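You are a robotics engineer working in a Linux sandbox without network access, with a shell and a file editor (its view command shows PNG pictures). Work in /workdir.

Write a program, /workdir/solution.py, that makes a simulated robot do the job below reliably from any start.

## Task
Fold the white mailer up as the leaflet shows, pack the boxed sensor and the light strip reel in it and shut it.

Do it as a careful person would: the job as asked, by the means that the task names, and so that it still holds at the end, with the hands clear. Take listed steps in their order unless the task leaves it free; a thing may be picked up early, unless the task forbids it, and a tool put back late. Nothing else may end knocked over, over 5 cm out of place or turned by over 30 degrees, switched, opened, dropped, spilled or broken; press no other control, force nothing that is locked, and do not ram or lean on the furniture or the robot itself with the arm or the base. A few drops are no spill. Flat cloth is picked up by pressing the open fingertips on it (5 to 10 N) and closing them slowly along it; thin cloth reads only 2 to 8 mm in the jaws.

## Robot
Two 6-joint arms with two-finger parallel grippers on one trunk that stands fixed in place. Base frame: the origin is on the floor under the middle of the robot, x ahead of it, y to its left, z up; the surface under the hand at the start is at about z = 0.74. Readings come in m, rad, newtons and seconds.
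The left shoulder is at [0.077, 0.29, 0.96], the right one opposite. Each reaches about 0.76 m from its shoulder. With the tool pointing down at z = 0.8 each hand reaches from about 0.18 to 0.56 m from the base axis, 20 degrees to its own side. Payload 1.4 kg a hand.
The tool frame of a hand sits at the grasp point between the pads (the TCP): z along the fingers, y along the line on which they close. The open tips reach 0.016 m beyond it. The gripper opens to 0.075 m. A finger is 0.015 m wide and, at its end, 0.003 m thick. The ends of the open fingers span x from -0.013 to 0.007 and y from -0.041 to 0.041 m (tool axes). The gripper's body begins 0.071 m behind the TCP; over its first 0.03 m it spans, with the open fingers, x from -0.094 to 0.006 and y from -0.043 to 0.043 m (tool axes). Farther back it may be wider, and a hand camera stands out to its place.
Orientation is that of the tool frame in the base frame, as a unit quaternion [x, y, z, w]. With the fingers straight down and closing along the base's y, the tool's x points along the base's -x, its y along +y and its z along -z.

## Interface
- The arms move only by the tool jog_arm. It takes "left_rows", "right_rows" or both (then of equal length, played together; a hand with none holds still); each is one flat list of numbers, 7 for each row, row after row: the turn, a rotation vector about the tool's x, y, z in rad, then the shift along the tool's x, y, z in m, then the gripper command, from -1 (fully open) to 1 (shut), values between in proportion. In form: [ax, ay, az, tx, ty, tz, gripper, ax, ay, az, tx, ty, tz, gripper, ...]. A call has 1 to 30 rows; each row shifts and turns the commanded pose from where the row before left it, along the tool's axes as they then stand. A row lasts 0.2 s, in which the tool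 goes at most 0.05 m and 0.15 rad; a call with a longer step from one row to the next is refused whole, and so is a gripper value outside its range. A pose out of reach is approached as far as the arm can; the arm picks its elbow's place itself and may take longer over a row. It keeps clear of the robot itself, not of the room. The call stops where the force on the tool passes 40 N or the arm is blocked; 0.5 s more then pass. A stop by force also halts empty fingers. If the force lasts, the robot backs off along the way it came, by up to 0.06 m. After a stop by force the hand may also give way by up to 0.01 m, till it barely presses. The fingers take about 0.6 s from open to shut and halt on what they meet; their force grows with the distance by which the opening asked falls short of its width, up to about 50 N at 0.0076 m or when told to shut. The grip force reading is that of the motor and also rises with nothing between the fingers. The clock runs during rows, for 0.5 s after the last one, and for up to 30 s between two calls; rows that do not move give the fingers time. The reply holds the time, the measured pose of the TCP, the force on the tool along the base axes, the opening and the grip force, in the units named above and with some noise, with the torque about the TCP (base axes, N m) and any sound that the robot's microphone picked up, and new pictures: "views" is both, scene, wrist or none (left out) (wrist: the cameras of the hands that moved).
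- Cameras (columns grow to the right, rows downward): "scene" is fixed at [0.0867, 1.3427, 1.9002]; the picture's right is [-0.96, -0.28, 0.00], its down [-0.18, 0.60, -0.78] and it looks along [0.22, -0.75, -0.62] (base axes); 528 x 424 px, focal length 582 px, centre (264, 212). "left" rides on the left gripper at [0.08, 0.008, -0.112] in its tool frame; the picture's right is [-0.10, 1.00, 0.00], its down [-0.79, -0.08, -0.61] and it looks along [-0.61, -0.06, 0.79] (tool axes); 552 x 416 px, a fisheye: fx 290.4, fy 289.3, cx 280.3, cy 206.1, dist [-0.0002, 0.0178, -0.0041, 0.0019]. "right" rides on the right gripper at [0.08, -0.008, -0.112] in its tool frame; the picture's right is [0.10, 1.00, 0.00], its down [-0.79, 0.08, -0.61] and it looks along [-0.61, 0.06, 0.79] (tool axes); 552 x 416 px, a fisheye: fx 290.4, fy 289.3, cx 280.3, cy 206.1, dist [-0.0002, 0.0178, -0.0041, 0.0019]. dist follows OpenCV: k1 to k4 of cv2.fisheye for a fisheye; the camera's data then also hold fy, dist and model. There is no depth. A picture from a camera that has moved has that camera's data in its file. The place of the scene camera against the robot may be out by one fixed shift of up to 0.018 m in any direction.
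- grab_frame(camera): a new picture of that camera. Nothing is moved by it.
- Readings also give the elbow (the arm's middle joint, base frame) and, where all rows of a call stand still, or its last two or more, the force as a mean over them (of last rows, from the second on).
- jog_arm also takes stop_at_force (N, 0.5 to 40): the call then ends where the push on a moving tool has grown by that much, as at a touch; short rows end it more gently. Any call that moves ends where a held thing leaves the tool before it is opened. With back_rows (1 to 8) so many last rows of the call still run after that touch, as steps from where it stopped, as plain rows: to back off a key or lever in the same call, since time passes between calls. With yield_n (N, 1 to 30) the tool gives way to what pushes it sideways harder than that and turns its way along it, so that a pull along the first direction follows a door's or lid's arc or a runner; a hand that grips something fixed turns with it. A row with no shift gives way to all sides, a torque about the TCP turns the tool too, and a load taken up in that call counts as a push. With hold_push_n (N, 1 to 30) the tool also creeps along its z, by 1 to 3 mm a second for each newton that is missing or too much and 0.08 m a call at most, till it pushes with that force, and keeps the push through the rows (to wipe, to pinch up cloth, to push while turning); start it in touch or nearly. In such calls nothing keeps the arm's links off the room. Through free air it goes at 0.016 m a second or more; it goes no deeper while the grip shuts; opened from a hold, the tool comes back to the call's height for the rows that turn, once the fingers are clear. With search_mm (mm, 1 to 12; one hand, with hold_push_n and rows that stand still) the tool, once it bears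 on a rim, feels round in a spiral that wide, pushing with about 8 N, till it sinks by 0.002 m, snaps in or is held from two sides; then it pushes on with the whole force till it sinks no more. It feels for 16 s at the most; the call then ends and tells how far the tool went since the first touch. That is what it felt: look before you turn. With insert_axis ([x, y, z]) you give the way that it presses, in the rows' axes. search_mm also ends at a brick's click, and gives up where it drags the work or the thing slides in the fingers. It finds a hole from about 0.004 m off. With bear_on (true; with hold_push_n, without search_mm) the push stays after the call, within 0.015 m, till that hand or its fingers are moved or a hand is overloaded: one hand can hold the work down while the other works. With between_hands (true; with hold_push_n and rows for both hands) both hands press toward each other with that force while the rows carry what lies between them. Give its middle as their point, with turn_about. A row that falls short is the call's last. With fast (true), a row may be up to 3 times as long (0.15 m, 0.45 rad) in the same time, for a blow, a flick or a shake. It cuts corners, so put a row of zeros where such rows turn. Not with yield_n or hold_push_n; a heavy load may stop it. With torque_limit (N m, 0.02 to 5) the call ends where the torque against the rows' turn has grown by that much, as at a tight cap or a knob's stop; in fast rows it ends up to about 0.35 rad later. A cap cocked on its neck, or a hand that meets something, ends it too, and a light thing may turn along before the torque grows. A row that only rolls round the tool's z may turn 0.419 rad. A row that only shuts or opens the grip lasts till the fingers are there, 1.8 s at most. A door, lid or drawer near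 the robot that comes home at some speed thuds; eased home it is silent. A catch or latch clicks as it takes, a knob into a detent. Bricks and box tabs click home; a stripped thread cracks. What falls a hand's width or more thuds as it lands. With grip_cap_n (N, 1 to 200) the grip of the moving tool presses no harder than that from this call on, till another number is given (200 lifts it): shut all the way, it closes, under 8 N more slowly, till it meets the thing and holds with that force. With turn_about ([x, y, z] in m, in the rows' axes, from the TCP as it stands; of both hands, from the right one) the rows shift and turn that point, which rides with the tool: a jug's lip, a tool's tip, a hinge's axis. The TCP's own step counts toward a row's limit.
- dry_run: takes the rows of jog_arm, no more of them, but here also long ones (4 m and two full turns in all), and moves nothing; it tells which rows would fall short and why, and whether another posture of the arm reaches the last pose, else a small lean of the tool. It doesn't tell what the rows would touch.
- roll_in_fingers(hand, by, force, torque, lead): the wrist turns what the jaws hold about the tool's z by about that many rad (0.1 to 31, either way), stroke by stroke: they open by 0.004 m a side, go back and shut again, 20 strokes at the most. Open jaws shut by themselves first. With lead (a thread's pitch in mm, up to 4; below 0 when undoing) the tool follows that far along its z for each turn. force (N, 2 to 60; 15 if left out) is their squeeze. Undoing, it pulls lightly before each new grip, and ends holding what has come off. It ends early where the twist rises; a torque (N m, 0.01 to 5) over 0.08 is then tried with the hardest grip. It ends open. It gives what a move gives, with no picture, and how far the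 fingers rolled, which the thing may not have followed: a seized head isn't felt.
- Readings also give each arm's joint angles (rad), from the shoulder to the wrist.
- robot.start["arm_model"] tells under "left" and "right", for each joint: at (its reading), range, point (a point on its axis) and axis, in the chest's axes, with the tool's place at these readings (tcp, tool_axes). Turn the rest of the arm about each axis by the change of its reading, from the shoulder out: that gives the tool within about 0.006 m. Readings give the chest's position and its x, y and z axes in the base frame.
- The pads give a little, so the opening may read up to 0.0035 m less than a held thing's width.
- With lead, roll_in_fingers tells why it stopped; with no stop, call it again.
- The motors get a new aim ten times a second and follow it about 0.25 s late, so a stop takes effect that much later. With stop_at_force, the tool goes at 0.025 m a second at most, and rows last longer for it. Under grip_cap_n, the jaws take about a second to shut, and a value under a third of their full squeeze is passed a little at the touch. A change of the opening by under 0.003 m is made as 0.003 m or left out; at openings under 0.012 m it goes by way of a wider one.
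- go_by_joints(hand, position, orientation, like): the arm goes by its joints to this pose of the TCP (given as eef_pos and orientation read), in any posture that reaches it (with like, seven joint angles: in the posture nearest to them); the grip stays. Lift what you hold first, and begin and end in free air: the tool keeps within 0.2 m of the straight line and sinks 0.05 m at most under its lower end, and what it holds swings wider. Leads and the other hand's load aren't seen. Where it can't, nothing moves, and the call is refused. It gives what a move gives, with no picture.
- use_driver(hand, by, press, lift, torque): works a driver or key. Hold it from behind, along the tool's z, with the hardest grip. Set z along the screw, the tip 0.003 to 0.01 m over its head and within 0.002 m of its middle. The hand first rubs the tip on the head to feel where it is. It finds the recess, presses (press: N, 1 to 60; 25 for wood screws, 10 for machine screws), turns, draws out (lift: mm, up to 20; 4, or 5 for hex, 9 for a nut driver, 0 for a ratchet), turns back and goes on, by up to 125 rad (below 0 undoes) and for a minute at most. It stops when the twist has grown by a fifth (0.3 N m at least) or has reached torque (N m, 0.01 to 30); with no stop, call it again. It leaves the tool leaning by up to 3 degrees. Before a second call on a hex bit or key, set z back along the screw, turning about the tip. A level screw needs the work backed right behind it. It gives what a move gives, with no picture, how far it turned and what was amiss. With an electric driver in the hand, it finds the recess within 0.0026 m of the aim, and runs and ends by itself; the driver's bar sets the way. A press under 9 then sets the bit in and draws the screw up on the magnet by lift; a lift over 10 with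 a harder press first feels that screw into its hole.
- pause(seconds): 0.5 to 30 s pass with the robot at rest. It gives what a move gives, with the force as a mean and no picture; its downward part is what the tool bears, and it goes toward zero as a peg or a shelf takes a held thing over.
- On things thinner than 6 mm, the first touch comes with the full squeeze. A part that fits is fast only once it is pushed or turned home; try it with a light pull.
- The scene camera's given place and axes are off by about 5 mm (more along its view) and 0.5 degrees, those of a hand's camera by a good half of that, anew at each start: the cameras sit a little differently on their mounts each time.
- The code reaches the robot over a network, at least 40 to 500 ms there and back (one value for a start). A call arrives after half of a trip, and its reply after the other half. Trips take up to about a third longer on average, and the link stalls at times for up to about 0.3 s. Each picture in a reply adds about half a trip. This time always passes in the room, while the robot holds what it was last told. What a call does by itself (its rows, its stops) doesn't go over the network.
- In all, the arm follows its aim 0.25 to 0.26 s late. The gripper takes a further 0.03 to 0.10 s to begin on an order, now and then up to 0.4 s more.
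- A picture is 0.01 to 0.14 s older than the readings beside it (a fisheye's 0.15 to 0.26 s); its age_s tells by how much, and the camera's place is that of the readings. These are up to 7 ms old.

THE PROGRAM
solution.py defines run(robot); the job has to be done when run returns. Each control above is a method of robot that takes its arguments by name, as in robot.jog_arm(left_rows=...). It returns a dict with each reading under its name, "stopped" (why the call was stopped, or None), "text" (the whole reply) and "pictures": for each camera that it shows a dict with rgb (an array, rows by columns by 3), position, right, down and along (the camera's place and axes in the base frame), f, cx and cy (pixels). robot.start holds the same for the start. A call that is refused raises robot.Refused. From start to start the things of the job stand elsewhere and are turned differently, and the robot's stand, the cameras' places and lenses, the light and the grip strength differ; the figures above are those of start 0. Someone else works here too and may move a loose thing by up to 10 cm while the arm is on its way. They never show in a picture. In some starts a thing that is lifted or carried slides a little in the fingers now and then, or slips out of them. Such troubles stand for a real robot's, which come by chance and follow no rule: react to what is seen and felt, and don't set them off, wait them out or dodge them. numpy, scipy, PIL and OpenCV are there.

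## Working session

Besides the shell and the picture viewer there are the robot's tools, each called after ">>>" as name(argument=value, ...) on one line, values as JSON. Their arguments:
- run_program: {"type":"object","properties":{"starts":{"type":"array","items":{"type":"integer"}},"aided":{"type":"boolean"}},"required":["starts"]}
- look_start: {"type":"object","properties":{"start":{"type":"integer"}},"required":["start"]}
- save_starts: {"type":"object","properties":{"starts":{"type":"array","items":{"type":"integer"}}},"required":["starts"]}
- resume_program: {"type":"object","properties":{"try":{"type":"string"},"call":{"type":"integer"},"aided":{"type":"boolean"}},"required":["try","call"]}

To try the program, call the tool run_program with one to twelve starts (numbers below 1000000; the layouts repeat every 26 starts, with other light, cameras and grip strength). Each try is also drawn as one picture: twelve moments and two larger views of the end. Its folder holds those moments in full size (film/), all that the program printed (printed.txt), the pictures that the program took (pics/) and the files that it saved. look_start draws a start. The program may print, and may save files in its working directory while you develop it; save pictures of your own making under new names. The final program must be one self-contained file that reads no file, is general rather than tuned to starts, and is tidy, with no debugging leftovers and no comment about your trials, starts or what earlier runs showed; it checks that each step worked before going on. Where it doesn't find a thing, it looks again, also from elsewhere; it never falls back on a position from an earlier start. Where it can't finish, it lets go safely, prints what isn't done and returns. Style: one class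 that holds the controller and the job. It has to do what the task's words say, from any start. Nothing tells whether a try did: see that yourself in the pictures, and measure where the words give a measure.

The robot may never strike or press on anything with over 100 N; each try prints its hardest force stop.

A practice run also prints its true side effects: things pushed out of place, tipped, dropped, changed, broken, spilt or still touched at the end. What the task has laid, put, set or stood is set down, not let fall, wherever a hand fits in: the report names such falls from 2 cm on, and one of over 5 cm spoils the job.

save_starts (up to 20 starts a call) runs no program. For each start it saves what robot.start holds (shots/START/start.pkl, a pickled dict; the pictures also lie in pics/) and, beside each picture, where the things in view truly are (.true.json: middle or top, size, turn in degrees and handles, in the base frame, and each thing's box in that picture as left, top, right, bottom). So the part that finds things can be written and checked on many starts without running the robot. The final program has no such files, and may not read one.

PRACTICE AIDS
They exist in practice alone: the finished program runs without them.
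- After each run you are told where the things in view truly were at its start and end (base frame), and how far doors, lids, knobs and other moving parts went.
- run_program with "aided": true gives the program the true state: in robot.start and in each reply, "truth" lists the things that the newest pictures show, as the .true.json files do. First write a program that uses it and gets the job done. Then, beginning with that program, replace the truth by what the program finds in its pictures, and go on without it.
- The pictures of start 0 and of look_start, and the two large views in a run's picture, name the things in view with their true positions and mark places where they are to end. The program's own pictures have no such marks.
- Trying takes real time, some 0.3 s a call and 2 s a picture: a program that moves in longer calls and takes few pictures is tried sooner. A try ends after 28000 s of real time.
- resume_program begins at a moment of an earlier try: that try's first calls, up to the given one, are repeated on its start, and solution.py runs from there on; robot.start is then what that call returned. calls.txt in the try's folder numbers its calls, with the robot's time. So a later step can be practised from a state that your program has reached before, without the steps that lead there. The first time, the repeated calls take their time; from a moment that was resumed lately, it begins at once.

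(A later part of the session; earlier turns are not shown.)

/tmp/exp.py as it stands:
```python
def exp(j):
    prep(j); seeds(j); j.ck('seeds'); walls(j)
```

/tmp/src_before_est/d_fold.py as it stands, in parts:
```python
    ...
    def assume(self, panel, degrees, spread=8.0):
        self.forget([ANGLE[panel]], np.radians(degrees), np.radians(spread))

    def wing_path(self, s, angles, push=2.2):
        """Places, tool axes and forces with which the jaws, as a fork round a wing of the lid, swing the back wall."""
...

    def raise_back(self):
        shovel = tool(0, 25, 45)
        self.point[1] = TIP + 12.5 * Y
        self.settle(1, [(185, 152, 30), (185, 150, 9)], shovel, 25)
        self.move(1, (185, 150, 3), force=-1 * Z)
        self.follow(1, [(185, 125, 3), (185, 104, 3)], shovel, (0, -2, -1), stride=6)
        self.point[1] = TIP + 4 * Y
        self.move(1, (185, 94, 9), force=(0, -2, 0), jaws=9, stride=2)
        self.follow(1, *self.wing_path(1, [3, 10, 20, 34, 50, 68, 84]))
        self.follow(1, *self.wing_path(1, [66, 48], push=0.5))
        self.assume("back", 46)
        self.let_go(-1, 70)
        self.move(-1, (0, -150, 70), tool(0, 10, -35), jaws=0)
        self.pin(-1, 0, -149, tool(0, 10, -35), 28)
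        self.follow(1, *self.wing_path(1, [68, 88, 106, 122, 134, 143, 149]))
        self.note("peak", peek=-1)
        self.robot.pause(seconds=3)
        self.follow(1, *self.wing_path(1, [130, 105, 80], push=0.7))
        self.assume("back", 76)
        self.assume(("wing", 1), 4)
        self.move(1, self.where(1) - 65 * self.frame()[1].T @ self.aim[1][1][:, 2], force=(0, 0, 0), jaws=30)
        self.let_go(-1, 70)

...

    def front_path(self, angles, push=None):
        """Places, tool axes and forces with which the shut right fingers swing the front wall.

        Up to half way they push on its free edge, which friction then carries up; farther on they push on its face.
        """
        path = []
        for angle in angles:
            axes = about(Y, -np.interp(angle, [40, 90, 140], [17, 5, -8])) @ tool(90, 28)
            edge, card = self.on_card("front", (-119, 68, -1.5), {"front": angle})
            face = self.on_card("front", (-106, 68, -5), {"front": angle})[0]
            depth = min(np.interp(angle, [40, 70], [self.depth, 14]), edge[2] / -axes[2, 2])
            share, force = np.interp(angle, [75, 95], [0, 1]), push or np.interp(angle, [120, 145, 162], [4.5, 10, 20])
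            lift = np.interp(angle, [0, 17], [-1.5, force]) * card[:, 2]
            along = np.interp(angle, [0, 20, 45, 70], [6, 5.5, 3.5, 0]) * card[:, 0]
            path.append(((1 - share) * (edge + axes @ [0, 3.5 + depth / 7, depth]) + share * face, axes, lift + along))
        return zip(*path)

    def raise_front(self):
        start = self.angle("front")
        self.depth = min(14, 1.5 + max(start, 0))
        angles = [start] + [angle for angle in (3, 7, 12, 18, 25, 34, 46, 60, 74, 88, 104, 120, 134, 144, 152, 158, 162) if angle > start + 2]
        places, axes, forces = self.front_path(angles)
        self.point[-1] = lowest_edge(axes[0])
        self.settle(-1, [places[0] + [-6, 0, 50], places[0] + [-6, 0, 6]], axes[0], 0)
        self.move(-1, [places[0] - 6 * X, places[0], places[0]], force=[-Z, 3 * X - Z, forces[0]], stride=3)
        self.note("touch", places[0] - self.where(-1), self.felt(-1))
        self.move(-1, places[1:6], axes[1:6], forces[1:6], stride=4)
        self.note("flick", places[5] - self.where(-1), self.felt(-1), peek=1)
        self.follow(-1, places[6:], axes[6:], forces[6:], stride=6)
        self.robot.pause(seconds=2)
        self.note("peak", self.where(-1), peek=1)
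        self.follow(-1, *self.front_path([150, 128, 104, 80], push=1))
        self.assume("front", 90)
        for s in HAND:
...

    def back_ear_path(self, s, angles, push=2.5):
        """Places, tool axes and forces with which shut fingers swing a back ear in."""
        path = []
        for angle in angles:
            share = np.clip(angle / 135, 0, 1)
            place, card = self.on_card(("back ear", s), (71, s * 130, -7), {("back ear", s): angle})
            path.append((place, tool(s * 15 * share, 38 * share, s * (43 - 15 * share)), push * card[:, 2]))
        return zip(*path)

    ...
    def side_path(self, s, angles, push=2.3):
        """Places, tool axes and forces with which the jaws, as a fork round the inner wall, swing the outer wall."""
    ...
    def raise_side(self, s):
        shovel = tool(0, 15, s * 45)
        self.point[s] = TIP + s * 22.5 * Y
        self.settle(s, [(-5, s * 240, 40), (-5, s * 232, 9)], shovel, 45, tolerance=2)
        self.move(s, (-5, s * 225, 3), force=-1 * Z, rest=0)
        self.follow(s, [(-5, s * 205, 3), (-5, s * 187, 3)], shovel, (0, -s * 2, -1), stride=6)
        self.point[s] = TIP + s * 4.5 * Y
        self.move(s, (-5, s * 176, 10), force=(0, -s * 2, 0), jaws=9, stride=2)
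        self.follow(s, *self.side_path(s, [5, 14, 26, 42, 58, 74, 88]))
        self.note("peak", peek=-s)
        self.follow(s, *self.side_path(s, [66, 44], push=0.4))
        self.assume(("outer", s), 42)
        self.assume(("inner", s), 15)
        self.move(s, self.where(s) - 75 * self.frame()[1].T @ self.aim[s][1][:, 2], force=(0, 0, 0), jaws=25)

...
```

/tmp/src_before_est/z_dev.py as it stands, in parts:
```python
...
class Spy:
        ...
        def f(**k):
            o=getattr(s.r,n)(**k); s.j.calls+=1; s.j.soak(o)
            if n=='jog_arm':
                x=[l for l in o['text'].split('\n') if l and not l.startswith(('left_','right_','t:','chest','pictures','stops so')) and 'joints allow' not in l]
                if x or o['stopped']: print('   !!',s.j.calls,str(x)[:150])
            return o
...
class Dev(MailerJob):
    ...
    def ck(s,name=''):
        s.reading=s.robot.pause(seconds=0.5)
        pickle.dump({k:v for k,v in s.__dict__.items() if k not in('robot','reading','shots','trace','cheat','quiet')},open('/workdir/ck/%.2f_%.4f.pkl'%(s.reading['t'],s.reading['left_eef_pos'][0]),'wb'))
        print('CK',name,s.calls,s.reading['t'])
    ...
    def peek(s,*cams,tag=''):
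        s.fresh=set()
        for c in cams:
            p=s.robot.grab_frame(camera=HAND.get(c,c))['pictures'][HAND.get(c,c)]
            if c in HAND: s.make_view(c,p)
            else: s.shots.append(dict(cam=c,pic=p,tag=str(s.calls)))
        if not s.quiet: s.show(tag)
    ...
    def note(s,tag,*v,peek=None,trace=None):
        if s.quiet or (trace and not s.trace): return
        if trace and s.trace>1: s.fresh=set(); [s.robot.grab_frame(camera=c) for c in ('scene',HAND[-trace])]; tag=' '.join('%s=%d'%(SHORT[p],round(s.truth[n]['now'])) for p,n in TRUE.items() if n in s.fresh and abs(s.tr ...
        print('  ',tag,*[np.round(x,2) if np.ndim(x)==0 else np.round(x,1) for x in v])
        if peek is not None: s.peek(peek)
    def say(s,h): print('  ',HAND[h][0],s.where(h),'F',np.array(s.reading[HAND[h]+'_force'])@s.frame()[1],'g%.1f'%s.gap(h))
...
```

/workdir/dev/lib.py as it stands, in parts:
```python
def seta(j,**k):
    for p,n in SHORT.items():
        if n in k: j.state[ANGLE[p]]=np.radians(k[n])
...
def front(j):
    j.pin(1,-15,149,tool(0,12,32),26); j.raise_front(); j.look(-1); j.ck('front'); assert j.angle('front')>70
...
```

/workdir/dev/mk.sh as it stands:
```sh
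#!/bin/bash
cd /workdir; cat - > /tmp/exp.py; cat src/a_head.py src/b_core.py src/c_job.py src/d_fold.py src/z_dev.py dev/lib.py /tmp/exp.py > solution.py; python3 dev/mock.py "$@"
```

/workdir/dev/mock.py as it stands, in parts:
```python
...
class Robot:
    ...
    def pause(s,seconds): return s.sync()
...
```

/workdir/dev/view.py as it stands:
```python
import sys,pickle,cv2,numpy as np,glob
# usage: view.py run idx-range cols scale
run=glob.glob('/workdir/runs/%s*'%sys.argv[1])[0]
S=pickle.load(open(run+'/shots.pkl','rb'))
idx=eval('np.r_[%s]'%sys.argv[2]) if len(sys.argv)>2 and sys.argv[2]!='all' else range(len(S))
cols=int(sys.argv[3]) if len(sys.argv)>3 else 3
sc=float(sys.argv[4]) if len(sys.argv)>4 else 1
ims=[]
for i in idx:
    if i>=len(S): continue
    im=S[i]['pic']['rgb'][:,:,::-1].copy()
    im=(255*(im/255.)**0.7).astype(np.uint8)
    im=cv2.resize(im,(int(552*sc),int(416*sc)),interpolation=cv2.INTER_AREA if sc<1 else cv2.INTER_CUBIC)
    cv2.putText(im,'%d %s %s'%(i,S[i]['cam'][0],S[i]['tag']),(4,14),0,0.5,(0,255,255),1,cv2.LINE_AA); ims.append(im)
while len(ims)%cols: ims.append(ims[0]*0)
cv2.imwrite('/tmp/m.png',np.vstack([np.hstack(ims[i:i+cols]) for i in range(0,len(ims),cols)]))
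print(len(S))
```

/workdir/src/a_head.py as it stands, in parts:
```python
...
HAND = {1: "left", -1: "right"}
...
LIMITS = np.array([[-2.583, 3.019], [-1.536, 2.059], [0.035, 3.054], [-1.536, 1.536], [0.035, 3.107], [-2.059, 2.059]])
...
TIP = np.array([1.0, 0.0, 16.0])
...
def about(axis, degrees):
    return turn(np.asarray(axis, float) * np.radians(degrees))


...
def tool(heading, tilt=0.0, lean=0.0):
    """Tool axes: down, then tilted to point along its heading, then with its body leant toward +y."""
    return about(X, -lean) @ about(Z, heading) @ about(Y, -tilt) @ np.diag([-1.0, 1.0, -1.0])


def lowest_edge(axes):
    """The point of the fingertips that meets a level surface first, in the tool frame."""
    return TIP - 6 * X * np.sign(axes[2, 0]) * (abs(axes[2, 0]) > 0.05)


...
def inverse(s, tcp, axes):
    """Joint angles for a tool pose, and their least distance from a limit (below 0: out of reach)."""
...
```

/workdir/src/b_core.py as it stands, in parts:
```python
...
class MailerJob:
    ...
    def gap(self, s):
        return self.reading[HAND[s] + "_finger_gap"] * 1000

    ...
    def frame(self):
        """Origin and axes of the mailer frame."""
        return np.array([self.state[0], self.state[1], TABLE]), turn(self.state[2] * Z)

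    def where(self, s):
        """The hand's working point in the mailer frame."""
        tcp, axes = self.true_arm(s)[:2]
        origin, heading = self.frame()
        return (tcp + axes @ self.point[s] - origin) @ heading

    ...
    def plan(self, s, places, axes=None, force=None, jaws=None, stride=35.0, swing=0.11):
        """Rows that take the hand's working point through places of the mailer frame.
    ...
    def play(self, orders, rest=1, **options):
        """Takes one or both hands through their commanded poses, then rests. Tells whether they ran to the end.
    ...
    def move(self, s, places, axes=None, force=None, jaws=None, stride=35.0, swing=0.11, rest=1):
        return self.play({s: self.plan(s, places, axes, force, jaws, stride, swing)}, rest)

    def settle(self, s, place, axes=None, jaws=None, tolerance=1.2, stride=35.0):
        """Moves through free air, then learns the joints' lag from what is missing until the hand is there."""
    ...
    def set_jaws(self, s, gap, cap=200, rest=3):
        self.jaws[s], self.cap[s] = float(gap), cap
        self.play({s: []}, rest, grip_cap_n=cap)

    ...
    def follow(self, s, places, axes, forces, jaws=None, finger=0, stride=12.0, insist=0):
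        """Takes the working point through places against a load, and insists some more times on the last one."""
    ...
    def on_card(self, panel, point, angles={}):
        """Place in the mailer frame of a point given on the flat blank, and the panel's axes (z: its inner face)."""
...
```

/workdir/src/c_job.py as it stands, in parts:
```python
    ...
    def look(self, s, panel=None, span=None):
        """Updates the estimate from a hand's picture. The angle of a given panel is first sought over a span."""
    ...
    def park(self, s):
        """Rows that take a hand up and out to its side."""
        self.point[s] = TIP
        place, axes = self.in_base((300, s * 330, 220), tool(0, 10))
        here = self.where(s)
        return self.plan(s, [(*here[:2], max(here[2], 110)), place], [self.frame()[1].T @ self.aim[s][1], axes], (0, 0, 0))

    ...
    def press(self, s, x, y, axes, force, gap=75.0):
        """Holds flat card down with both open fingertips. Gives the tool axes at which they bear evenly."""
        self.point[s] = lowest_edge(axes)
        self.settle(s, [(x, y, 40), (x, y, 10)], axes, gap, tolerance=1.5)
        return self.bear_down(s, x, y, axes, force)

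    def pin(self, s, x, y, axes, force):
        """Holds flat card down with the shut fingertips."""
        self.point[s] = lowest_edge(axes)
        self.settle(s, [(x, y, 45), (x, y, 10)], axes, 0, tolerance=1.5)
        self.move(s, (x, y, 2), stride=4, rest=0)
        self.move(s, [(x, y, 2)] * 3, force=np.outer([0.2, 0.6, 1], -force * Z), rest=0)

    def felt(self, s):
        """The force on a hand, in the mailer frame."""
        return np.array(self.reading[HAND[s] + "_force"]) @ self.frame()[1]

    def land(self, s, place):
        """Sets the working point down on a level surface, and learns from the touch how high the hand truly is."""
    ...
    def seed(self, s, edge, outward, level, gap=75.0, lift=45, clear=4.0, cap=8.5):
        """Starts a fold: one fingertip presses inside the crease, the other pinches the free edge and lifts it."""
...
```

```bash
cd /workdir; dev/mk.sh ck185.5 <<'E'
def exp(j):
    j.pin(1,-15,149,tool(0,12,32),26)
    s=-1; N=9
    def ax(a): return about(Y,-np.interp(a,[0,20,45],[10,14,24]))@tool(90,0)
    j.point[s]=TIP+15*Y
    e0=j.on_card('front',(-119,68,-1),{'front':0})[0]
    j.settle(s,[e0+[-5,0,50],e0+[-5,0,7]],ax(0),30)
    print('land',j.land(s,e0-5*X))
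    j.say(s)
    j.move(s,[e0-2*X,e0,e0],force=[-Z+2*X,-1.5*Z+5*X,-Z+N*X],stride=3); j.say(s); j.peek(1,-1)
    for a in (3,7,12,18,25,33,42):
        e,c=j.on_card('front',(-119,68,-1),{'front':a})
        j.move(s,e,ax(a),N*c[:,0]+np.interp(a,[0,17],[0,4.5])*c[:,2],stride=3,rest=0); print(a,e-j.where(s),j.felt(s)); j.peek(1)
E
```

```text
7: r hand=19
8:land r hand=20
10: r hand=20 cmdhand=2
13: r cmdhand=2 hand=19
mock t=18
```

>>> resume_program(try="063_start11", call=135, aided=true)

```text
start 11: the program ran to its end; ended at 211 s after 28 calls; force stops 0; side effects: kit mailer left side is still touched; picture: runs/064_start11/film.png
truly, at the start (base frame, m): white mailer middle [0.413, 0.002, 0.741], turned -74.0 degrees; boxed sensor middle [0.352, 0.436, 0.749], turned -175.0 degrees; white mailer inside top [0.417, 0.003, 0.743], turned -74.0 degrees; light strip reel middle [0.461, -0.386, 0.748], turned -156.0 degrees; white mailer right front ear middle [0.36, -0.132, 0.741], turned to -0.0 degrees (shut 90.0, open 0.0); white mailer right outer wall middle [0.447, -0.118, 0.741], turned to -0.0 degrees (shut 90.0, open 0.0); white mailer right wall top middle [0.456, -0.152, 0.741], turned to 0.0 degrees (shut 90.0, open 0.0); white mailer right inner wall middle [0.465, -0.185, 0.741], turned to 0.0 degrees (shut 90.0, open 0.0); white mailer left inner wall middle [0.361, 0.189, 0.741], turned to 0.0 degrees (shut 90.0, open 0.0); white mailer left wall top middle [0.37, 0.156, 0.741], turned to 0.0 degrees (shut 90.0, open 0.0); white mailer front wall middle [0.329, -0.021, 0.741], turned to 0.0 degrees (shut 90.0, open 0.0); white mailer left outer wall middle [0.379, 0.123, 0.741], turned to -0.0 degrees (shut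 90.0, open 0.0); white mailer left front ear middle [0.299, 0.09, 0.741], turned to -0.0 degrees (shut 90.0, open 0.0); white mailer left back ear middle [0.466, 0.136, 0.741], turned to 0.0 degrees (shut 90.0, open 0.0); white mailer right back ear middle [0.527, -0.085, 0.741], turned to 0.0 degrees (shut 90.0, open 0.0); white mailer back wall middle [0.498, 0.026, 0.741], turned to -0.0 degrees (shut 90.0, open 0.0)
truly, at the end (base frame, m): white mailer middle [0.41, -0.008, 0.742], turned -83.0 degrees; boxed sensor middle [0.352, 0.436, 0.749], turned -175.0 degrees; white mailer inside top [0.414, -0.007, 0.743], turned -83.0 degrees; light strip reel middle [0.461, -0.386, 0.748], turned -156.0 degrees; white mailer left wall top middle [0.39, 0.151, 0.741], turned to 0.5 degrees (shut 90.0, open 0.0); white mailer left inner wall middle [0.386, 0.183, 0.752], turned to 19.9 degrees (shut 90.0, open 0.0); white mailer left outer wall middle [0.394, 0.116, 0.741], turned to -0.1 degrees (shut 90.0, open 0.0); white mailer left back ear middle [0.459, 0.114, 0.771], turned to -0.9 degrees (shut 90.0, open 0.0); white mailer left front ear middle [0.31, 0.096, 0.742], turned to 0.0 degrees (shut 90.0, open 0.0); white mailer front wall middle [0.323, -0.019, 0.742], turned to 0.9 degrees (shut 90.0, open 0.0); white mailer left lid wing middle [0.476, 0.106, 0.857], turned to 4.9 degrees (shut 90.0, open 0.0); white mailer back wall middle [0.473, 0.0, 0.772], turned to 77.2 degrees (shut 90.0, open 0.0); white mailer lid middle [0.49, 0.002, 0.857], turned to 1.3 degrees (shut 90.0, open 0.0); white mailer right front ear middle [0.338, -0.132, 0.743], turned to 1.4 degrees (shut 90.0, open 0.0); white mailer tuck flap middle [0.507, 0.004, 0.938], turned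 to 0.1 degrees (shut 90.0, open 0.0); white mailer right outer wall middle [0.425, -0.132, 0.742], turned to 0.0 degrees (shut 90.0, open 0.0)
truly, parts that move: white mailer right front ear turns from 90 (shut) to 0 (open) degrees: -0 at the start, -0 to 1.4 on the way, 1.4 at the end; white mailer right outer wall turns from 90 (shut) to 0 (open) degrees: -0 at the start, -0.1 to 1.3 on the way, 0 at the end; white mailer right wall top turns from 90 (shut) to 0 (open) degrees: 0 at the start, 0 to 1.3 on the way, 0.6 at the end; white mailer right inner wall turns from 90 (shut) to 0 (open) degrees: 0 at the start, 0 to 49.6 on the way, 20.3 at the end; white mailer left inner wall turns from 90 (shut) to 0 (open) degrees: 0 at the start, 0 to 48.8 on the way, 19.9 at the end; white mailer left wall top turns from 90 (shut) to 0 (open) degrees: 0 at the start, 0 to 1.7 on the way, 0.5 at the end; white mailer front wall turns from 90 (shut) to 0 (open) degrees: 0 at the start, 0 to 2.8 on the way, 0.9 at the end; white mailer left outer wall turns from 90 (shut) to 0 (open) degrees: -0 at the start, -0.1 to -0 on the way, -0.1 at the end
   land -0.92 [ 0.3 -0.9 10.9] 1.54
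land -0.12186644650099887
   r [-126.    67.4   -0.5] F [ 0.3 -0.9 10.9] g29.9
   r [-115.3   67.     0.7] F [-10.2  -3.6   0.9] g30.8
  #1  B=77 LID=1 Lbe=-1 Li=20 Lw=5 Rfe=1 Rbe=-1 | 403 -4 4.8 d [ 0.5 -5.1] 0.2 
3 [-9.1  4.3 -0. ] [-4.9  1.9 -3.1]
  #2  F=3 B=77 LID=1 Lbe=-1 Li=20 Lw=5 Rfe=1 Rbe=-1 | 403 -4 4.8 d [ 6.5 -4.1] 2.2 
7 [-47.2  -2.6 -17.6] [-0.1 -0.2 -1.5]
  #3  F=1 B=77 LID=1 Lbe=-1 Li=20 Lw=5 Rfe=1 Rbe=-1 | 403 -4 4.8 d [ 7.5 -4.1] 2.2 
12 [-51.3  -3.2 -18.8] [ 0.1  0.4 -1.2]
  #4  F=1 B=77 LID=1 Lbe=-1 Li=20 Lw=5 Rfe=1 Rbe=-1 | 403 -4 4.8 d [ 7.5 -4.1] 2.2 
18 [-54.6  -3.3 -21.8] [ 1.1  0.3 -0.5]
  #5  F=1 B=77 LID=1 Lbe=-1 Li=20 Lw=5 Rfe=1 | 403 -4 4.8 d [ 7.5 -4.1] 2.2 
25 [-58.8 -10.3 -25.7] [1.  3.1 0.3]
  #6  F=1 B=77 LID=1 Lbe=-1 Li=20 Lw=5 Rfe=1 | 403 -4 4.8 d [ 7.5 -4.1] 2.2 
33 [-54.   -7.4 -20.1] [ 2.3  2.5 -0.7]
  #7  F=1 B=77 LID=1 Lbe=-1 Li=20 Lw=5 Rfe=1 | 403 -4 4.8 d [ 7.5 -4.1] 2.2 
42 [-47.5  -4.3 -16.3] [ 2.1  3.5 -2.5]
  #8  F=1 B=77 LID=1 Lbe=-1 Li=20 Lw=5 Rfe=1 | 403 -4 4.8 d [ 7.5 -4.1] 2.2
```

```bash
cd /workdir; python3 - <<'E'
s=open('src/d_fold.py').read()
a=s.index("    def raise_back(self):"); b=s.index("        self.follow(1, *self.wing_path(1, [3, 10")
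s=s[:a]+'''    def shovel(self, s, x, edge, crease, tilt, gap):
        """Slides the lower finger under a flap whose fold is started, and brings the upper one near its face."""
        axes = tool(0, tilt, s * 45)
        self.point[s] = TIP + s * gap / 2 * Y
        self.settle(s, [(x, s * (edge + 16), 35), (x, s * (edge + 12), 9)], axes, gap, tolerance=2)
        self.move(s, (x, s * (edge + 8), 3), force=-Z, rest=0)
        self.follow(s, [(x, s * (edge + crease + 32) / 2, 3), (x, s * (crease + 23), 3)], axes, (0, -s * 2, -1), stride=6)
        self.point[s] = TIP + s * 4.5 * Y
        self.move(s, (x, s * (crease + 12), 9.5), force=(0, -s * 2, 0), jaws=9, stride=2)

    def ear_path(self, angles, push=7.0):
        """Places, tool axes and forces with which the left jaws, holding the front ear, swing the front wall."""
        path = []
        for angle in angles:
            ear = np.interp(angle, [0, 50], [45, 35])
            place = self.on_card(("front ear", 1), (-95, 105, -1.5), {"front": angle, ("front ear", 1): ear})[0]
            path.append((place, about(Y, angle) @ tool(0, np.interp(angle, [0, 60], [30, 45]), 90 - ear), push * about(Y, angle) @ Z))
        return zip(*path)

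    def start_front(self):
        self.shovel(1, -95, 141.5, 90, 30, 25)
        self.point[1] = TIP + 1.5 * Y
        self.set_jaws(1, 0, 30, 4)
        self.note("gap", self.gap(1), self.where(1), peek=-1)
        self.follow(1, *self.ear_path([8, 18, 30, 44, 58]))
        self.note("peak", self.where(1), peek=-1)
        self.follow(1, *self.ear_path([42, 26], push=1))
        self.assume("front", 25)
        self.assume(("front ear", 1), 18)
        self.set_jaws(1, 16, rest=1)
        self.move(1, self.where(1) - 55 * self.frame()[1].T @ self.aim[1][1][:, 2], force=(0, 0, 0), jaws=25)

    def raise_back(self):
        self.shovel(1, 185, 136, 82, 25, 25)
'''+s[b:]
a=s.index("        shovel = tool(0, 15, s * 45)"); b=s.index("        self.follow(s, *self.side_path(s, [5, 14")
s=s[:a]+"        self.shovel(s, -5, 221, 164, 15, 45)\n"+s[b:]
a=s.index("    def front_path(self"); b=s.index("    def back_ear_path")
s=s[:a]+'''    def front_path(self, angles, push=None):
        """Places, tool axes and forces with which the shut right fingers swing the front wall.

        Up to half way they push on its free edge, which friction then carries up; farther on they push on its face.
        """
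        path = []
        for angle in angles:
            axes = about(Y, -np.interp(angle, [40, 90, 140], [17, 5, -8])) @ tool(90, 28)
            edge, card = self.on_card("front", (-119, 68, -1.5), {"front": angle})
            face = self.on_card("front", (-106, 68, -5), {"front": angle})[0]
            depth = min(14, (edge[2] - 3) / -axes[2, 2])
            share, force = np.interp(angle, [75, 95], [0, 1]), push or np.interp(angle, [120, 145, 162], [4.5, 10, 20])
            along = np.interp(angle, [20, 45, 70], [5.5, 3.5, 0]) * card[:, 0]
            path.append(((1 - share) * (edge + axes @ [0, 3.5 + depth / 7, depth]) + share * face, axes, force * card[:, 2] + along))
        return zip(*path)

    def raise_front(self):
        start = self.angle("front")
        angles = [start] + [angle for angle in (18, 25, 34, 46, 60, 74, 88, 104, 120, 134, 144, 152, 158, 162) if angle > start + 3]
        places, axes, forces = self.front_path(angles)
        self.point[-1] = lowest_edge(axes[0])
        self.settle(-1, [places[0] + [-8, 0, 50], places[0] - 8 * X], axes[0], 0, tolerance=2)
        self.move(-1, places[0], force=3 * X, stride=3, rest=0)
        self.follow(-1, places[1:], axes[1:], forces[1:], stride=6)
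        self.robot.pause(seconds=2)
        self.note("peak", self.where(-1), peek=1)
        self.follow(-1, *self.front_path([150, 128, 104, 80], push=1))
        self.assume("front", 90)
        for s in HAND:
            self.assume(("front ear", s), -30, 12)
        self.move(-1, [self.where(-1) + [-10, 0, 50], (-60, -30, 130)], force=(0, 0, 0))

'''+s[b:]
open('src/d_fold.py','w').write(s)
E
dev/mk.sh ck116.7 <<'E'
def exp(j):
    j.point[1]=TIP; j.move(1,[(100,110,70),(-82,110,70)],tool(0,0)); j.seed(1,(-82,141.5),(0,1),tool(0,0),66,45); j.look(1,('front ear',1),(0,40))
    j.point[1]=TIP; j.play({1:j.plan(1,(-95,190,90),tool(0,30,45),jaws=25),-1:j.plan(-1,(-20,-20,80),tool(0,25))})
    j.look(-1); j.press(-1,-20,-10,tool(0,25),20); j.ck('earseed'); j.start_front(); j.look(1); j.ck('started')
E
```

```text
2:seed l ik=-4 cmdik=0
3: l trunk=8 cmdtrunk=12
3: r cmdhand=2
4:start_front/shovel l trunk=0 cmdtrunk=0 Lfe=3
4:start_front l trunk=0 cmdtrunk=0
mock t=50
```

```bash
cd /workdir; cat > /tmp/f1.py <<'E'
exec(open('/workdir/src/a_head.py').read())
np.set_printoptions(precision=2,suppress=True,linewidth=200)
for bx in (400,420,440):
  for tilt in (0,8,15):
    out=[]
    for roll,y,z in ((0,145,0),(25,140,28),(45,126,47),(10,145,56)):
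        A=about(X,roll)@tool(0,tilt); p=np.array([bx-82,y,740+z])-A@(TIP+33*Y)
        q,m=inverse(1,p,A); out.append('%.2f(j%d)'%(m,np.minimum(q-LIMITS[:,0],LIMITS[:,1]-q).argmin()))
    print(bx,tilt,out)
E
python3 /tmp/f1.py
```

```text
400 0 ['0.98(j3)', '0.51(j3)', '0.03(j3)', '0.67(j3)']
400 8 ['0.96(j2)', '0.66(j3)', '0.17(j3)', '0.81(j3)']
400 15 ['0.83(j2)', '0.78(j3)', '0.28(j3)', '0.94(j3)']
420 0 ['0.94(j3)', '0.48(j3)', '-0.02(j3)', '0.63(j3)']
420 8 ['1.04(j2)', '0.63(j3)', '0.13(j3)', '0.79(j3)']
420 15 ['0.91(j2)', '0.77(j3)', '0.27(j3)', '0.93(j3)']
440 0 ['0.89(j3)', '0.44(j3)', '-0.09(j3)', '0.60(j3)']
440 8 ['1.08(j3)', '0.60(j3)', '0.09(j3)', '0.76(j3)']
440 15 ['0.99(j2)', '0.75(j3)', '0.24(j3)', '0.91(j3)']
```

```bash
cd /workdir; sed -i 's/self.shovel(1, -95, 141.5, 90, 30, 25)/self.shovel(1, -95, 141.5, 90, 10, 25)/; s/np.interp(angle, \[0, 60\], \[30, 45\]), 90 - ear/np.interp(angle, [0, 20, 60], [10, 20, 45]), 90 - ear/' src/d_fold.py
dev/mk.sh ck116.7 <<'E'
def exp(j):
    j.point[1]=TIP; j.move(1,[(100,110,70),(-82,110,70)],tool(0,6)); j.seed(1,(-82,141.5),(0,1),tool(0,6),66,42); j.look(1,('front ear',1),(0,40))
    j.point[1]=TIP; j.move(1,(-95,170,70),tool(0,10,45),jaws=25); j.move(-1,(-20,-20,80),tool(0,25))
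    j.look(-1); j.press(-1,-20,-10,tool(0,25),20); j.ck('earseed'); j.start_front(); j.look(1); j.ck('started')
E
```

```text
4:start_front/shovel l cmdtrunk=12 trunk=11 Lfe=1
4:start_front l Li=1
mock t=51
```

>>> resume_program(try="063_start11", call=83, aided=true)

```text
start 11: the program ran to its end; ended at 180 s after 47 calls; force stops 2, the hardest at 40 N; side effects: none; picture: runs/065_start11/film.png
truly, at the start (base frame, m): white mailer middle [0.413, 0.002, 0.741], turned -74.0 degrees; boxed sensor middle [0.352, 0.436, 0.749], turned -175.0 degrees; white mailer inside top [0.417, 0.003, 0.743], turned -74.0 degrees; light strip reel middle [0.461, -0.386, 0.748], turned -156.0 degrees; white mailer right front ear middle [0.36, -0.132, 0.741], turned to -0.0 degrees (shut 90.0, open 0.0); white mailer right outer wall middle [0.447, -0.118, 0.741], turned to -0.0 degrees (shut 90.0, open 0.0); white mailer right wall top middle [0.456, -0.152, 0.741], turned to 0.0 degrees (shut 90.0, open 0.0); white mailer right inner wall middle [0.465, -0.185, 0.741], turned to 0.0 degrees (shut 90.0, open 0.0); white mailer left inner wall middle [0.361, 0.189, 0.741], turned to 0.0 degrees (shut 90.0, open 0.0); white mailer left wall top middle [0.37, 0.156, 0.741], turned to 0.0 degrees (shut 90.0, open 0.0); white mailer front wall middle [0.329, -0.021, 0.741], turned to 0.0 degrees (shut 90.0, open 0.0); white mailer left outer wall middle [0.379, 0.123, 0.741], turned to -0.0 degrees (shut 90.0, open 0.0); white mailer left front ear middle [0.299, 0.09, 0.741], turned to -0.0 degrees (shut 90.0, open 0.0); white mailer left back ear middle [0.466, 0.136, 0.741], turned to 0.0 degrees (shut 90.0, open 0.0); white mailer right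 back ear middle [0.527, -0.085, 0.741], turned to 0.0 degrees (shut 90.0, open 0.0); white mailer back wall middle [0.498, 0.026, 0.741], turned to -0.0 degrees (shut 90.0, open 0.0)
truly, at the end (base frame, m): white mailer middle [0.424, 0.0, 0.742], turned -82.0 degrees; boxed sensor middle [0.352, 0.436, 0.749], turned -175.0 degrees; white mailer inside top [0.428, 0.0, 0.743], turned -82.0 degrees; light strip reel middle [0.461, -0.386, 0.748], turned -156.0 degrees; white mailer front wall middle [0.338, -0.012, 0.748], turned to 12.8 degrees (shut 90.0, open 0.0); white mailer left front ear middle [0.326, 0.101, 0.757], turned to 21.7 degrees (shut 90.0, open 0.0); white mailer right front ear middle [0.355, -0.126, 0.749], turned to 1.3 degrees (shut 90.0, open 0.0); white mailer right outer wall middle [0.441, -0.124, 0.742], turned to 0.4 degrees (shut 90.0, open 0.0); white mailer back wall middle [0.512, 0.012, 0.742], turned to -0.0 degrees (shut 90.0, open 0.0); white mailer left inner wall middle [0.398, 0.19, 0.753], turned to 19.7 degrees (shut 90.0, open 0.0); white mailer left wall top middle [0.403, 0.158, 0.742], turned to 0.0 degrees (shut 90.0, open 0.0); white mailer left outer wall middle [0.407, 0.124, 0.742], turned to 0.7 degrees (shut 90.0, open 0.0); white mailer right wall top middle [0.446, -0.159, 0.742], turned to 0.5 degrees (shut 90.0, open 0.0); white mailer right back ear middle [0.525, -0.103, 0.742], turned to 1.3 degrees (shut 90.0, open 0.0); white mailer left back ear middle [0.495, 0.125, 0.742], turned to 0.1 degrees (shut 90.0, open 0.0); white mailer right inner wall middle [0.45, -0.191, 0.753], turned to 20.3 degrees (shut 90.0, open 0.0)
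truly, parts that move: white mailer right front ear turns from 90 (shut) to 0 (open) degrees: -0 at the start, -0 to 1.8 on the way, 1.3 at the end; white mailer right outer wall turns from 90 (shut) to 0 (open) degrees: -0 at the start, -0.1 to 4.3 on the way, 0.4 at the end; white mailer right wall top turns from 90 (shut) to 0 (open) degrees: 0 at the start, 0 to 1.3 on the way, 0.5 at the end; white mailer right inner wall turns from 90 (shut) to 0 (open) degrees: 0 at the start, 0 to 49.6 on the way, 20.3 at the end; white mailer left inner wall turns from 90 (shut) to 0 (open) degrees: 0 at the start, 0 to 48.8 on the way, 19.7 at the end; white mailer left wall top turns from 90 (shut) to 0 (open) degrees: 0 at the start, 0 to 1.7 on the way, 0 at the end; white mailer front wall turns from 90 (shut) to 0 (open) degrees: 0 at the start, 0 to 32 on the way, 12.8 at the end; white mailer left outer wall turns from 90 (shut) to 0 (open) degrees: -0 at the start, -0.1 to 0.7 on the way, 0.7 at the end
  #0 look Li=20(20) Lw=13(13) | 405 -3 4.8 d [ 0.3 -3.6] -0.8 
   gap 61.7 [-83.3  80.6   2. ]
   gap 47.9 [-84.   83.8  -4. ] [-2.1  4.3 20.3]
  #1  Lfe=45 Li=20 Lw=13 | 405 -3 4.8 d [ 0.3 -4.6] -0.8 
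  #2 look Lfe=19(16) Li=20(20) Lw=13(13) | 405 -6 5.1 d [ 0.9 -3.3] -0.1 
  #3 look Lfe=19(19) Li=20(20) Ri=20(20) | 408 -4 4.3 d [-1.6 -4.7] 0.7 
CK earseed 110 156.8
   !! 114 ['stopped in row 3 (left hand): the force on the tool passed its limit at 40 N (the readings are from after the stop); the commanded pose is now the m
   !! 115 ['stopped in row 5 (left hand): the force on the tool passed its limit at 40 N (the readings are from after the stop); the commanded pose is now the m
   gap 2.3 [-97.2  97.   13.5]
  #4  Lfe=44 Li=20 Ri=20 | 408 -4 4.3 d [ 0.4 -7.7] 1.7 
   peak [-55.8  97.   44.5]
  #5  F=32 Lfe=43 Li=20 Rfe=2 Rbe=4 Ro=4 Ri=20 | 408 -4 4.3 d [45.4 20.3] 15.7 tilt 4
  #6 look F=13(14) Lfe=22(21) Li=20(20) Rfe=1(0) Rbe=1(0) Ri=20(20) | 414 1 7.0 d [10.4 -0.6] 1.0 
CK started 130 180.1
```

```bash
cd /workdir; python3 - <<'E'
s=open('src/d_fold.py').read()
a=s.index("        self.point[s] = TIP + s * gap / 2 * Y\n        self.settle(s, [(x, s * (edge + 16)"); b=s.index("        self.point[s] = TIP + s * 4.5 * Y\n        self.move(s, (x, s * (crease + 12)")
s=s[:a]+'''        self.point[s] = lowest_edge(axes) + s * (gap / 2 + 3) * Y
        self.settle(s, [(x, s * (edge + 16), 35), (x, s * (edge + 13), 6)], axes, gap, tolerance=2)
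        self.land(s, (x, s * (edge + 13), 0))
        self.move(s, (x, s * (edge + 13), 2), force=(0, 0, 0), rest=0)
        self.note("hover", self.where(s), self.felt(s))
        self.follow(s, [(x, s * y, 2.5) for y in np.linspace(edge, crease + 25, 3)], axes, (0, -s * 1.5, 0.5), stride=6)
'''+s[b:]
open('src/d_fold.py','w').write(s)
E
dev/mk.sh ck156.8 <<'E'
def exp(j):
    j.trace=1; j.start_front(); j.look(1); j.ck('started'); j.trace=0
    j.point[1]=TIP; j.move(1,[(-60,200,90),(185,170,90)],tool(0,25,45),jaws=25); j.raise_back(); j.point[1]=TIP
    j.play({1:j.plan(1,(-10,190,130),tool(0,12,32),jaws=0),-1:j.plan(-1,(-80,-60,130),tool(70,20),jaws=0)}); j.look(1); j.look(-1); j.ck('back')
    front(j)
E
```

```text
2:shovel/land l cmdtrunk=14
2:start_front/shovel l Lfe=2 trunk=12 cmdtrunk=12
2:start_front l Li=1
3:raise_back/shovel l Lw=5
3:raise_back l Lw=6
mock t=104
```

>>> resume_program(try="065_start11", call=110, aided=true)

```text
start 11: the program ran to its end; ended at 280 s after 98 calls; force stops 0; side effects: kit mailer left side is still touched; picture: runs/066_start11/film.png
truly, at the start (base frame, m): white mailer middle [0.413, 0.002, 0.741], turned -74.0 degrees; boxed sensor middle [0.352, 0.436, 0.749], turned -175.0 degrees; white mailer inside top [0.417, 0.003, 0.743], turned -74.0 degrees; light strip reel middle [0.461, -0.386, 0.748], turned -156.0 degrees; white mailer right front ear middle [0.36, -0.132, 0.741], turned to -0.0 degrees (shut 90.0, open 0.0); white mailer right outer wall middle [0.447, -0.118, 0.741], turned to -0.0 degrees (shut 90.0, open 0.0); white mailer right wall top middle [0.456, -0.152, 0.741], turned to 0.0 degrees (shut 90.0, open 0.0); white mailer right inner wall middle [0.465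, -0.185, 0.741], turned to 0.0 degrees (shut 90.0, open 0.0); white mailer left inner wall middle [0.361, 0.189, 0.741], turned to 0.0 degrees (shut 90.0, open 0.0); white mailer left wall top middle [0.37, 0.156, 0.741], turned to 0.0 degrees (shut 90.0, open 0.0); white mailer front wall middle [0.329, -0.021, 0.741], turned to 0.0 degrees (shut 90.0, open 0.0); white mailer left outer wall middle [0.379, 0.123, 0.741], turned to -0.0 degrees (shut 90.0, open 0.0); white mailer left front ear middle [0.299, 0.09, 0.741], turned to -0.0 degrees (shut 90.0, open 0.0); white mailer left back ear middle [0.466, 0.136, 0.741], turned to 0.0 degrees (shut 90.0, open 0.0); white mailer right back ear middle [0.527, -0.085, 0.741], turned to 0.0 degrees (shut 90.0, open 0.0); white mailer back wall middle [0.498, 0.026, 0.741], turned to -0.0 degrees (shut 90.0, open 0.0)
truly, at the end (base frame, m): white mailer middle [0.477, 0.02, 0.742], turned -60.0 degrees; boxed sensor middle [0.352, 0.436, 0.749], turned -175.0 degrees; white mailer inside top [0.48, 0.022, 0.743], turned -60.0 degrees; light strip reel middle [0.461, -0.386, 0.748], turned -156.0 degrees; white mailer left wall top middle [0.398, 0.158, 0.742], turned to 2.0 degrees (shut 90.0, open 0.0); white mailer left inner wall middle [0.382, 0.186, 0.753], turned to 19.9 degrees (shut 90.0, open 0.0); white mailer left outer wall middle [0.415, 0.128, 0.741], turned to -0.1 degrees (shut 90.0, open 0.0); white mailer left front ear middle [0.367, 0.088, 0.772], turned to 17.7 degrees (shut 90.0, open 0.0); white mailer left back ear middle [0.477, 0.152, 0.77], turned to -0.9 degrees (shut 90.0, open 0.0); white mailer left lid wing middle [0.502, 0.155, 0.855], turned to 4.8 degrees (shut 90.0, open 0.0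); white mailer front wall middle [0.417, -0.015, 0.77], turned to 65.7 degrees (shut 90.0, open 0.0); white mailer back wall middle [0.534, 0.052, 0.772], turned to 73.0 degrees (shut 90.0, open 0.0); white mailer right front ear middle [0.474, -0.115, 0.769], turned to -1.2 degrees (shut 90.0, open 0.0); white mailer lid middle [0.556, 0.064, 0.855], turned to 0.7 degrees (shut 90.0, open 0.0); white mailer right outer wall middle [0.539, -0.089, 0.742], turned to 0.7 degrees (shut 90.0, open 0.0); white mailer tuck flap middle [0.576, 0.076, 0.934], turned to 0.1 degrees (shut 90.0, open 0.0)
truly, parts that move: white mailer right front ear turns from 90 (shut) to 0 (open) degrees: -0 at the start, -1.2 to 0.7 on the way, -1.2 at the end; white mailer right outer wall turns from 90 (shut) to 0 (open) degrees: -0 at the start, -0.1 to 1.9 on the way, 0.7 at the end; white mailer right wall top turns from 90 (shut) to 0 (open) degrees: 0 at the start, 0 to 0.6 on the way, 0.6 at the end; white mailer right inner wall turns from 90 (shut) to 0 (open) degrees: 0 at the start, 0 to 20.3 on the way, 20.3 at the end; white mailer left inner wall turns from 90 (shut) to 0 (open) degrees: 0 at the start, 0 to 19.9 on the way, 19.9 at the end; white mailer left wall top turns from 90 (shut) to 0 (open) degrees: 0 at the start, 0 to 7.4 on the way, 2 at the end; white mailer front wall turns from 90 (shut) to 0 (open) degrees: 0 at the start, 0 to 116.3 on the way, 65.7 at the end; white mailer left outer wall turns from 90 (shut) to 0 (open) degrees: -0 at the start, -9.1 to 0.1 on the way, -0.1 at the end
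   land -0.27 [-0.2  1.7 11.2] 1.56
   hover [-91.6 154.6   5.3] [ 1.3  0.1 -1.8]
   follow [-95.  141.5   2.5] [-1.   2.5 -2.5] [ 0.  -1.5  0.5]
   follow [-95.  128.2   2.5] [ 0.2  1.3 -2.3] [-0.  -1.2  0.1]
   follow [-95.  115.    2.5] [ 2.  -0.9  0.8] [ 0.1 -1.4 -0.6]
   gap 2.3 [-92.1  98.3  11.1]
  #0  Lfe=45 Li=20 Ri=20 | 408 -4 4.3 d [-1.6 -4.7] 0.7 
   follow [-93.3 101.9  16. ] [-4.5  2.9  2.2] [1.  0.  6.9]
   follow [-90.4 102.2  21.8] [-5.6  1.7  2.9] [1.5 2.3 8.9]
   follow [-85.7 102.6  27.9] [-6.   0.2  1.6] [ 2.   4.3 10.4]
   follow [-78.9 103.   33.7] [-7.6 -1.3  1.8] [ 2.7  5.1 10.4]
   follow [-70.6 103.1  38.1] [-8.8 -4.3  2.4] [2.9 5.2 9.8]
   peak [-61.8 107.4  35.6]
  #1  F=51 Lfe=35 Li=20 Rbe=2 Ro=2 Ri=20 | 408 -4 4.3 d [1.4 0.3] -1.3 tilt 2
   follow [-79.9 102.9  33. ] [-13.3  -5.5   5.2] [0.7 0.  0.7]
   follow [-87.4 102.5  26. ] [-11.9  -4.7   0.9] [-1.  -0.4  2.3]
  #2 look F=23(24) Lfe=21(22) Li=20(20) Rbe=1(0) Ro=1(0) Ri=20(20) | 405 -1 3.3 d [ 4.1 -2.9] -0.3 
CK started 134 182.5
   land -0.4 [-2.3  2.2  8.4] 1.83
   hover [186.2 150.4   3.4] [ 2.3  0.1 -1.3]
   peak
  #3  F=23 B=138 LID=12 Lfe=21 Lbe=-4 Lw=-4 Rbe=-4 Ri=20 Rw=1 | 405 -1 3.3 d [-3.9 -6.9] 1.7 
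  #4 look F=23(23) B=77(79) LID=1(0) Lfe=21(21) Lbe=-1(0) Li=20(20) Lw=5(7) Rw=1(0) | 402 -3 5.8 d [-0.9 -5.3] -0.8 
  #5 look F=23(23) B=77(78) LID=1(1) Lfe=21(21) Lbe=-1(-1) Li=20(20) Lw=5(5) Rw=1(1) | 402 -2 5.1 d [-1.5 -6.1] -0.1 
CK back 176 242.3
   peak [-5.1 46.7  0.3]
  #6  F=115 B=73 Lfe=18 Lbe=-1 Lo=-7 Lt=6 Li=20 Lw=5 Rfe=-1 Rbe=-1 Ro=2 | 402 -2 5.1 d [74.5 21.9] 24.9 tilt 2
  #7 LOOKFAIL F=66 B=73 Lfe=18 Lbe=-1 Lt=2 Li=20 Lw=5 Rfe=-1 | 402 -2 5.1 d [74.5 21.9] 24.9 
   again False [402.5  -1.9] 5.1
CK front 208 279.6
ASSERT
```

```bash
cd /workdir; python3 dev/view.py 066 1,4,5,6 2 0.9; grep -n "" runs/066_start11/calls.txt | sed -n '176,210p' | cut -c1-110 | head -5
```

```text
9
176:176 242.3 s pause
177:177 244.1 s jog_arm
178:178 245.2 s jog_arm
179:179 246.4 s jog_arm
180:180 247.6 s jog_arm
```

View /tmp/m.png

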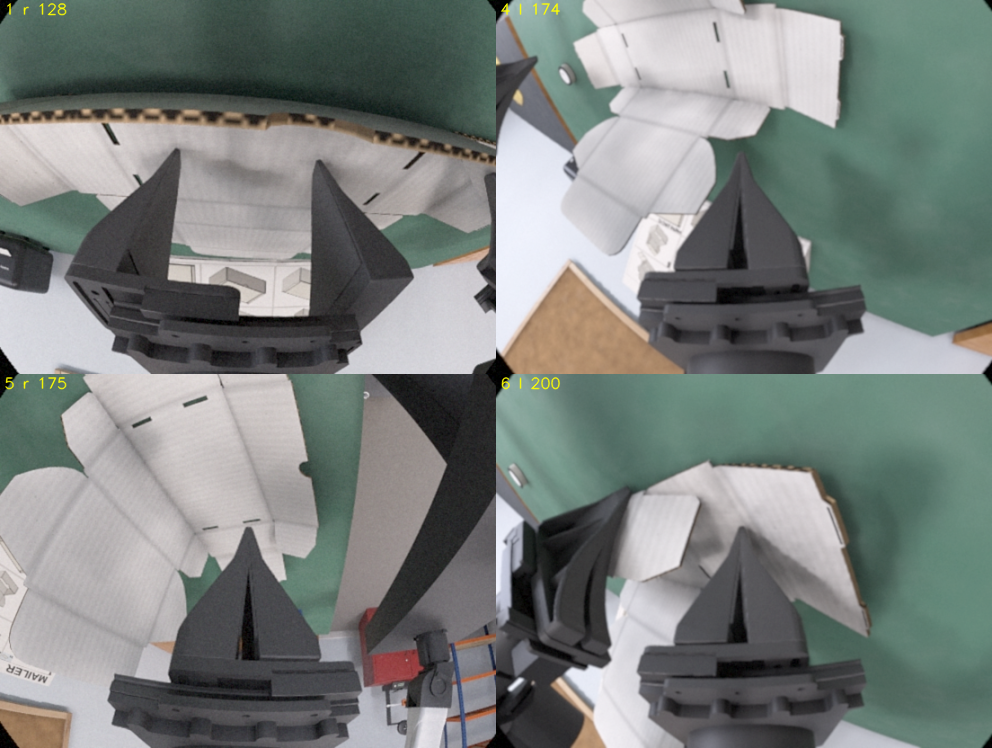

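```bash
cd /workdir; python3 - <<'E'
s=open('src/d_fold.py').read()
a=s.index("    def ear_path(self"); b=s.index("    def raise_back(self)")
s=s[:a]+'''    def ear_path(self, angles, push=7.0):
        """Places, tool axes and forces with which the right jaws, holding the front ear, swing the front wall."""
        path = []
        for angle in angles:
            ear = np.interp(angle, [0, 50], [45, 30])
            place = self.on_card(("front ear", -1), (-95, -104, -1.5), {"front": angle, ("front ear", -1): ear})[0]
            path.append((place, about(Y, angle) @ tool(0, np.interp(angle, [0, 20, 60], [10, 20, 45]), ear - 90), push * about(Y, angle) @ Z))
        return zip(*path)

    def start_front(self):
        self.shovel(-1, -95, 141.5, 90, 10, 25)
        self.point[-1] = TIP - 1.5 * Y
        self.set_jaws(-1, 0, 30, 4)
        self.note("gap", self.gap(-1), self.where(-1))
        self.follow(-1, *self.ear_path([8, 18, 30, 44, 56, 66]))
        self.note("peak", self.where(-1), peek=1)
        self.follow(-1, *self.ear_path([50, 34], push=1))
        self.assume("front", 28)
        self.assume(("front ear", -1), 18)
        self.set_jaws(-1, 16, rest=1)
        self.move(-1, self.where(-1) - 55 * self.frame()[1].T @ self.aim[-1][1][:, 2], force=(0, 0, 0), jaws=25)

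'''+s[b:]
s=s.replace("(-119, 68, -1.5)","(-119, self.py, -1.5)").replace("(-106, 68, -5)","(-106, self.py, -5)").replace("[17, 5, -8])) @ tool(90, 28)","self.pl)) @ tool(self.ph, self.pt)")
open('src/d_fold.py','w').write(s)
E
for v in "-60,90,28,[17,5,-8]" "-60,70,28,[17,5,-8]" "-60,90,35,[10,5,-8]"  "-45,75,35,[10,0,-8]"; do echo $v; dev/mk.sh ck27.0 <<E
def exp(j):
    j.py,j.ph,j.pt,j.pl=$v
    j.play({1:j.park(1)}); j.point[-1]=TIP; j.move(-1,(-82,-110,70),tool(0,6)); j.seed(-1,(-82,-141.5),(0,-1),tool(0,6),66,42); j.look(-1,('front ear',-1),(0,40))
    j.point[-1]=TIP; j.move(-1,(-95,-170,70),tool(0,10,-45),jaws=25); j.move(1,(20,45,80),tool(0,8,30),jaws=0)
    j.look(1); j.pin(1,20,25,tool(0,8,30),28); j.ck('earseed'); j.start_front(); j.point[-1]=TIP; j.move(-1,(-120,-100,110),tool(60,25),jaws=0); j.look(-1); seta(j,F=28); j.ck('started')
    j.raise_front()
E
done
```

```text
-60,90,28,[17,5,-8]
5:start_front/shovel r Rfe=2
mock t=84
-60,70,28,[17,5,-8]
5:start_front/shovel r Rfe=2
mock t=84
-60,90,35,[10,5,-8]
5:start_front/shovel r Rfe=2
mock t=84
-45,75,35,[10,0,-8]
5:start_front/shovel r Rfe=2
mock t=84
```

```bash
cd /workdir; sed -i 's/self\.py/-55/g; s/self\.pl/[17, 5, -8]/; s/tool(self.ph, self.pt)/tool(90, 28)/' src/d_fold.py; dev/mk.sh ck27.0 <<E
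def exp(j):
    j.play({1:j.park(1)}); j.point[-1]=TIP; j.move(-1,(-82,-110,70),tool(0,6)); j.seed(-1,(-82,-141.5),(0,-1),tool(0,6),66,42); j.look(-1,('front ear',-1),(0,40))
    j.point[-1]=TIP; j.move(-1,(-95,-170,70),tool(0,10,-45),jaws=25); j.move(1,(20,45,80),tool(0,8,30),jaws=0)
    j.look(1); j.pin(1,20,25,tool(0,8,30),28); j.start_front(); j.point[-1]=TIP; j.move(-1,(-120,-100,110),tool(60,25),jaws=0); j.look(-1); j.ck('started')
    j.trace=1; j.raise_front(); j.look(-1); j.ck('front')
E
```

```text
4:start_front/shovel r Rfe=2
mock t=84
```

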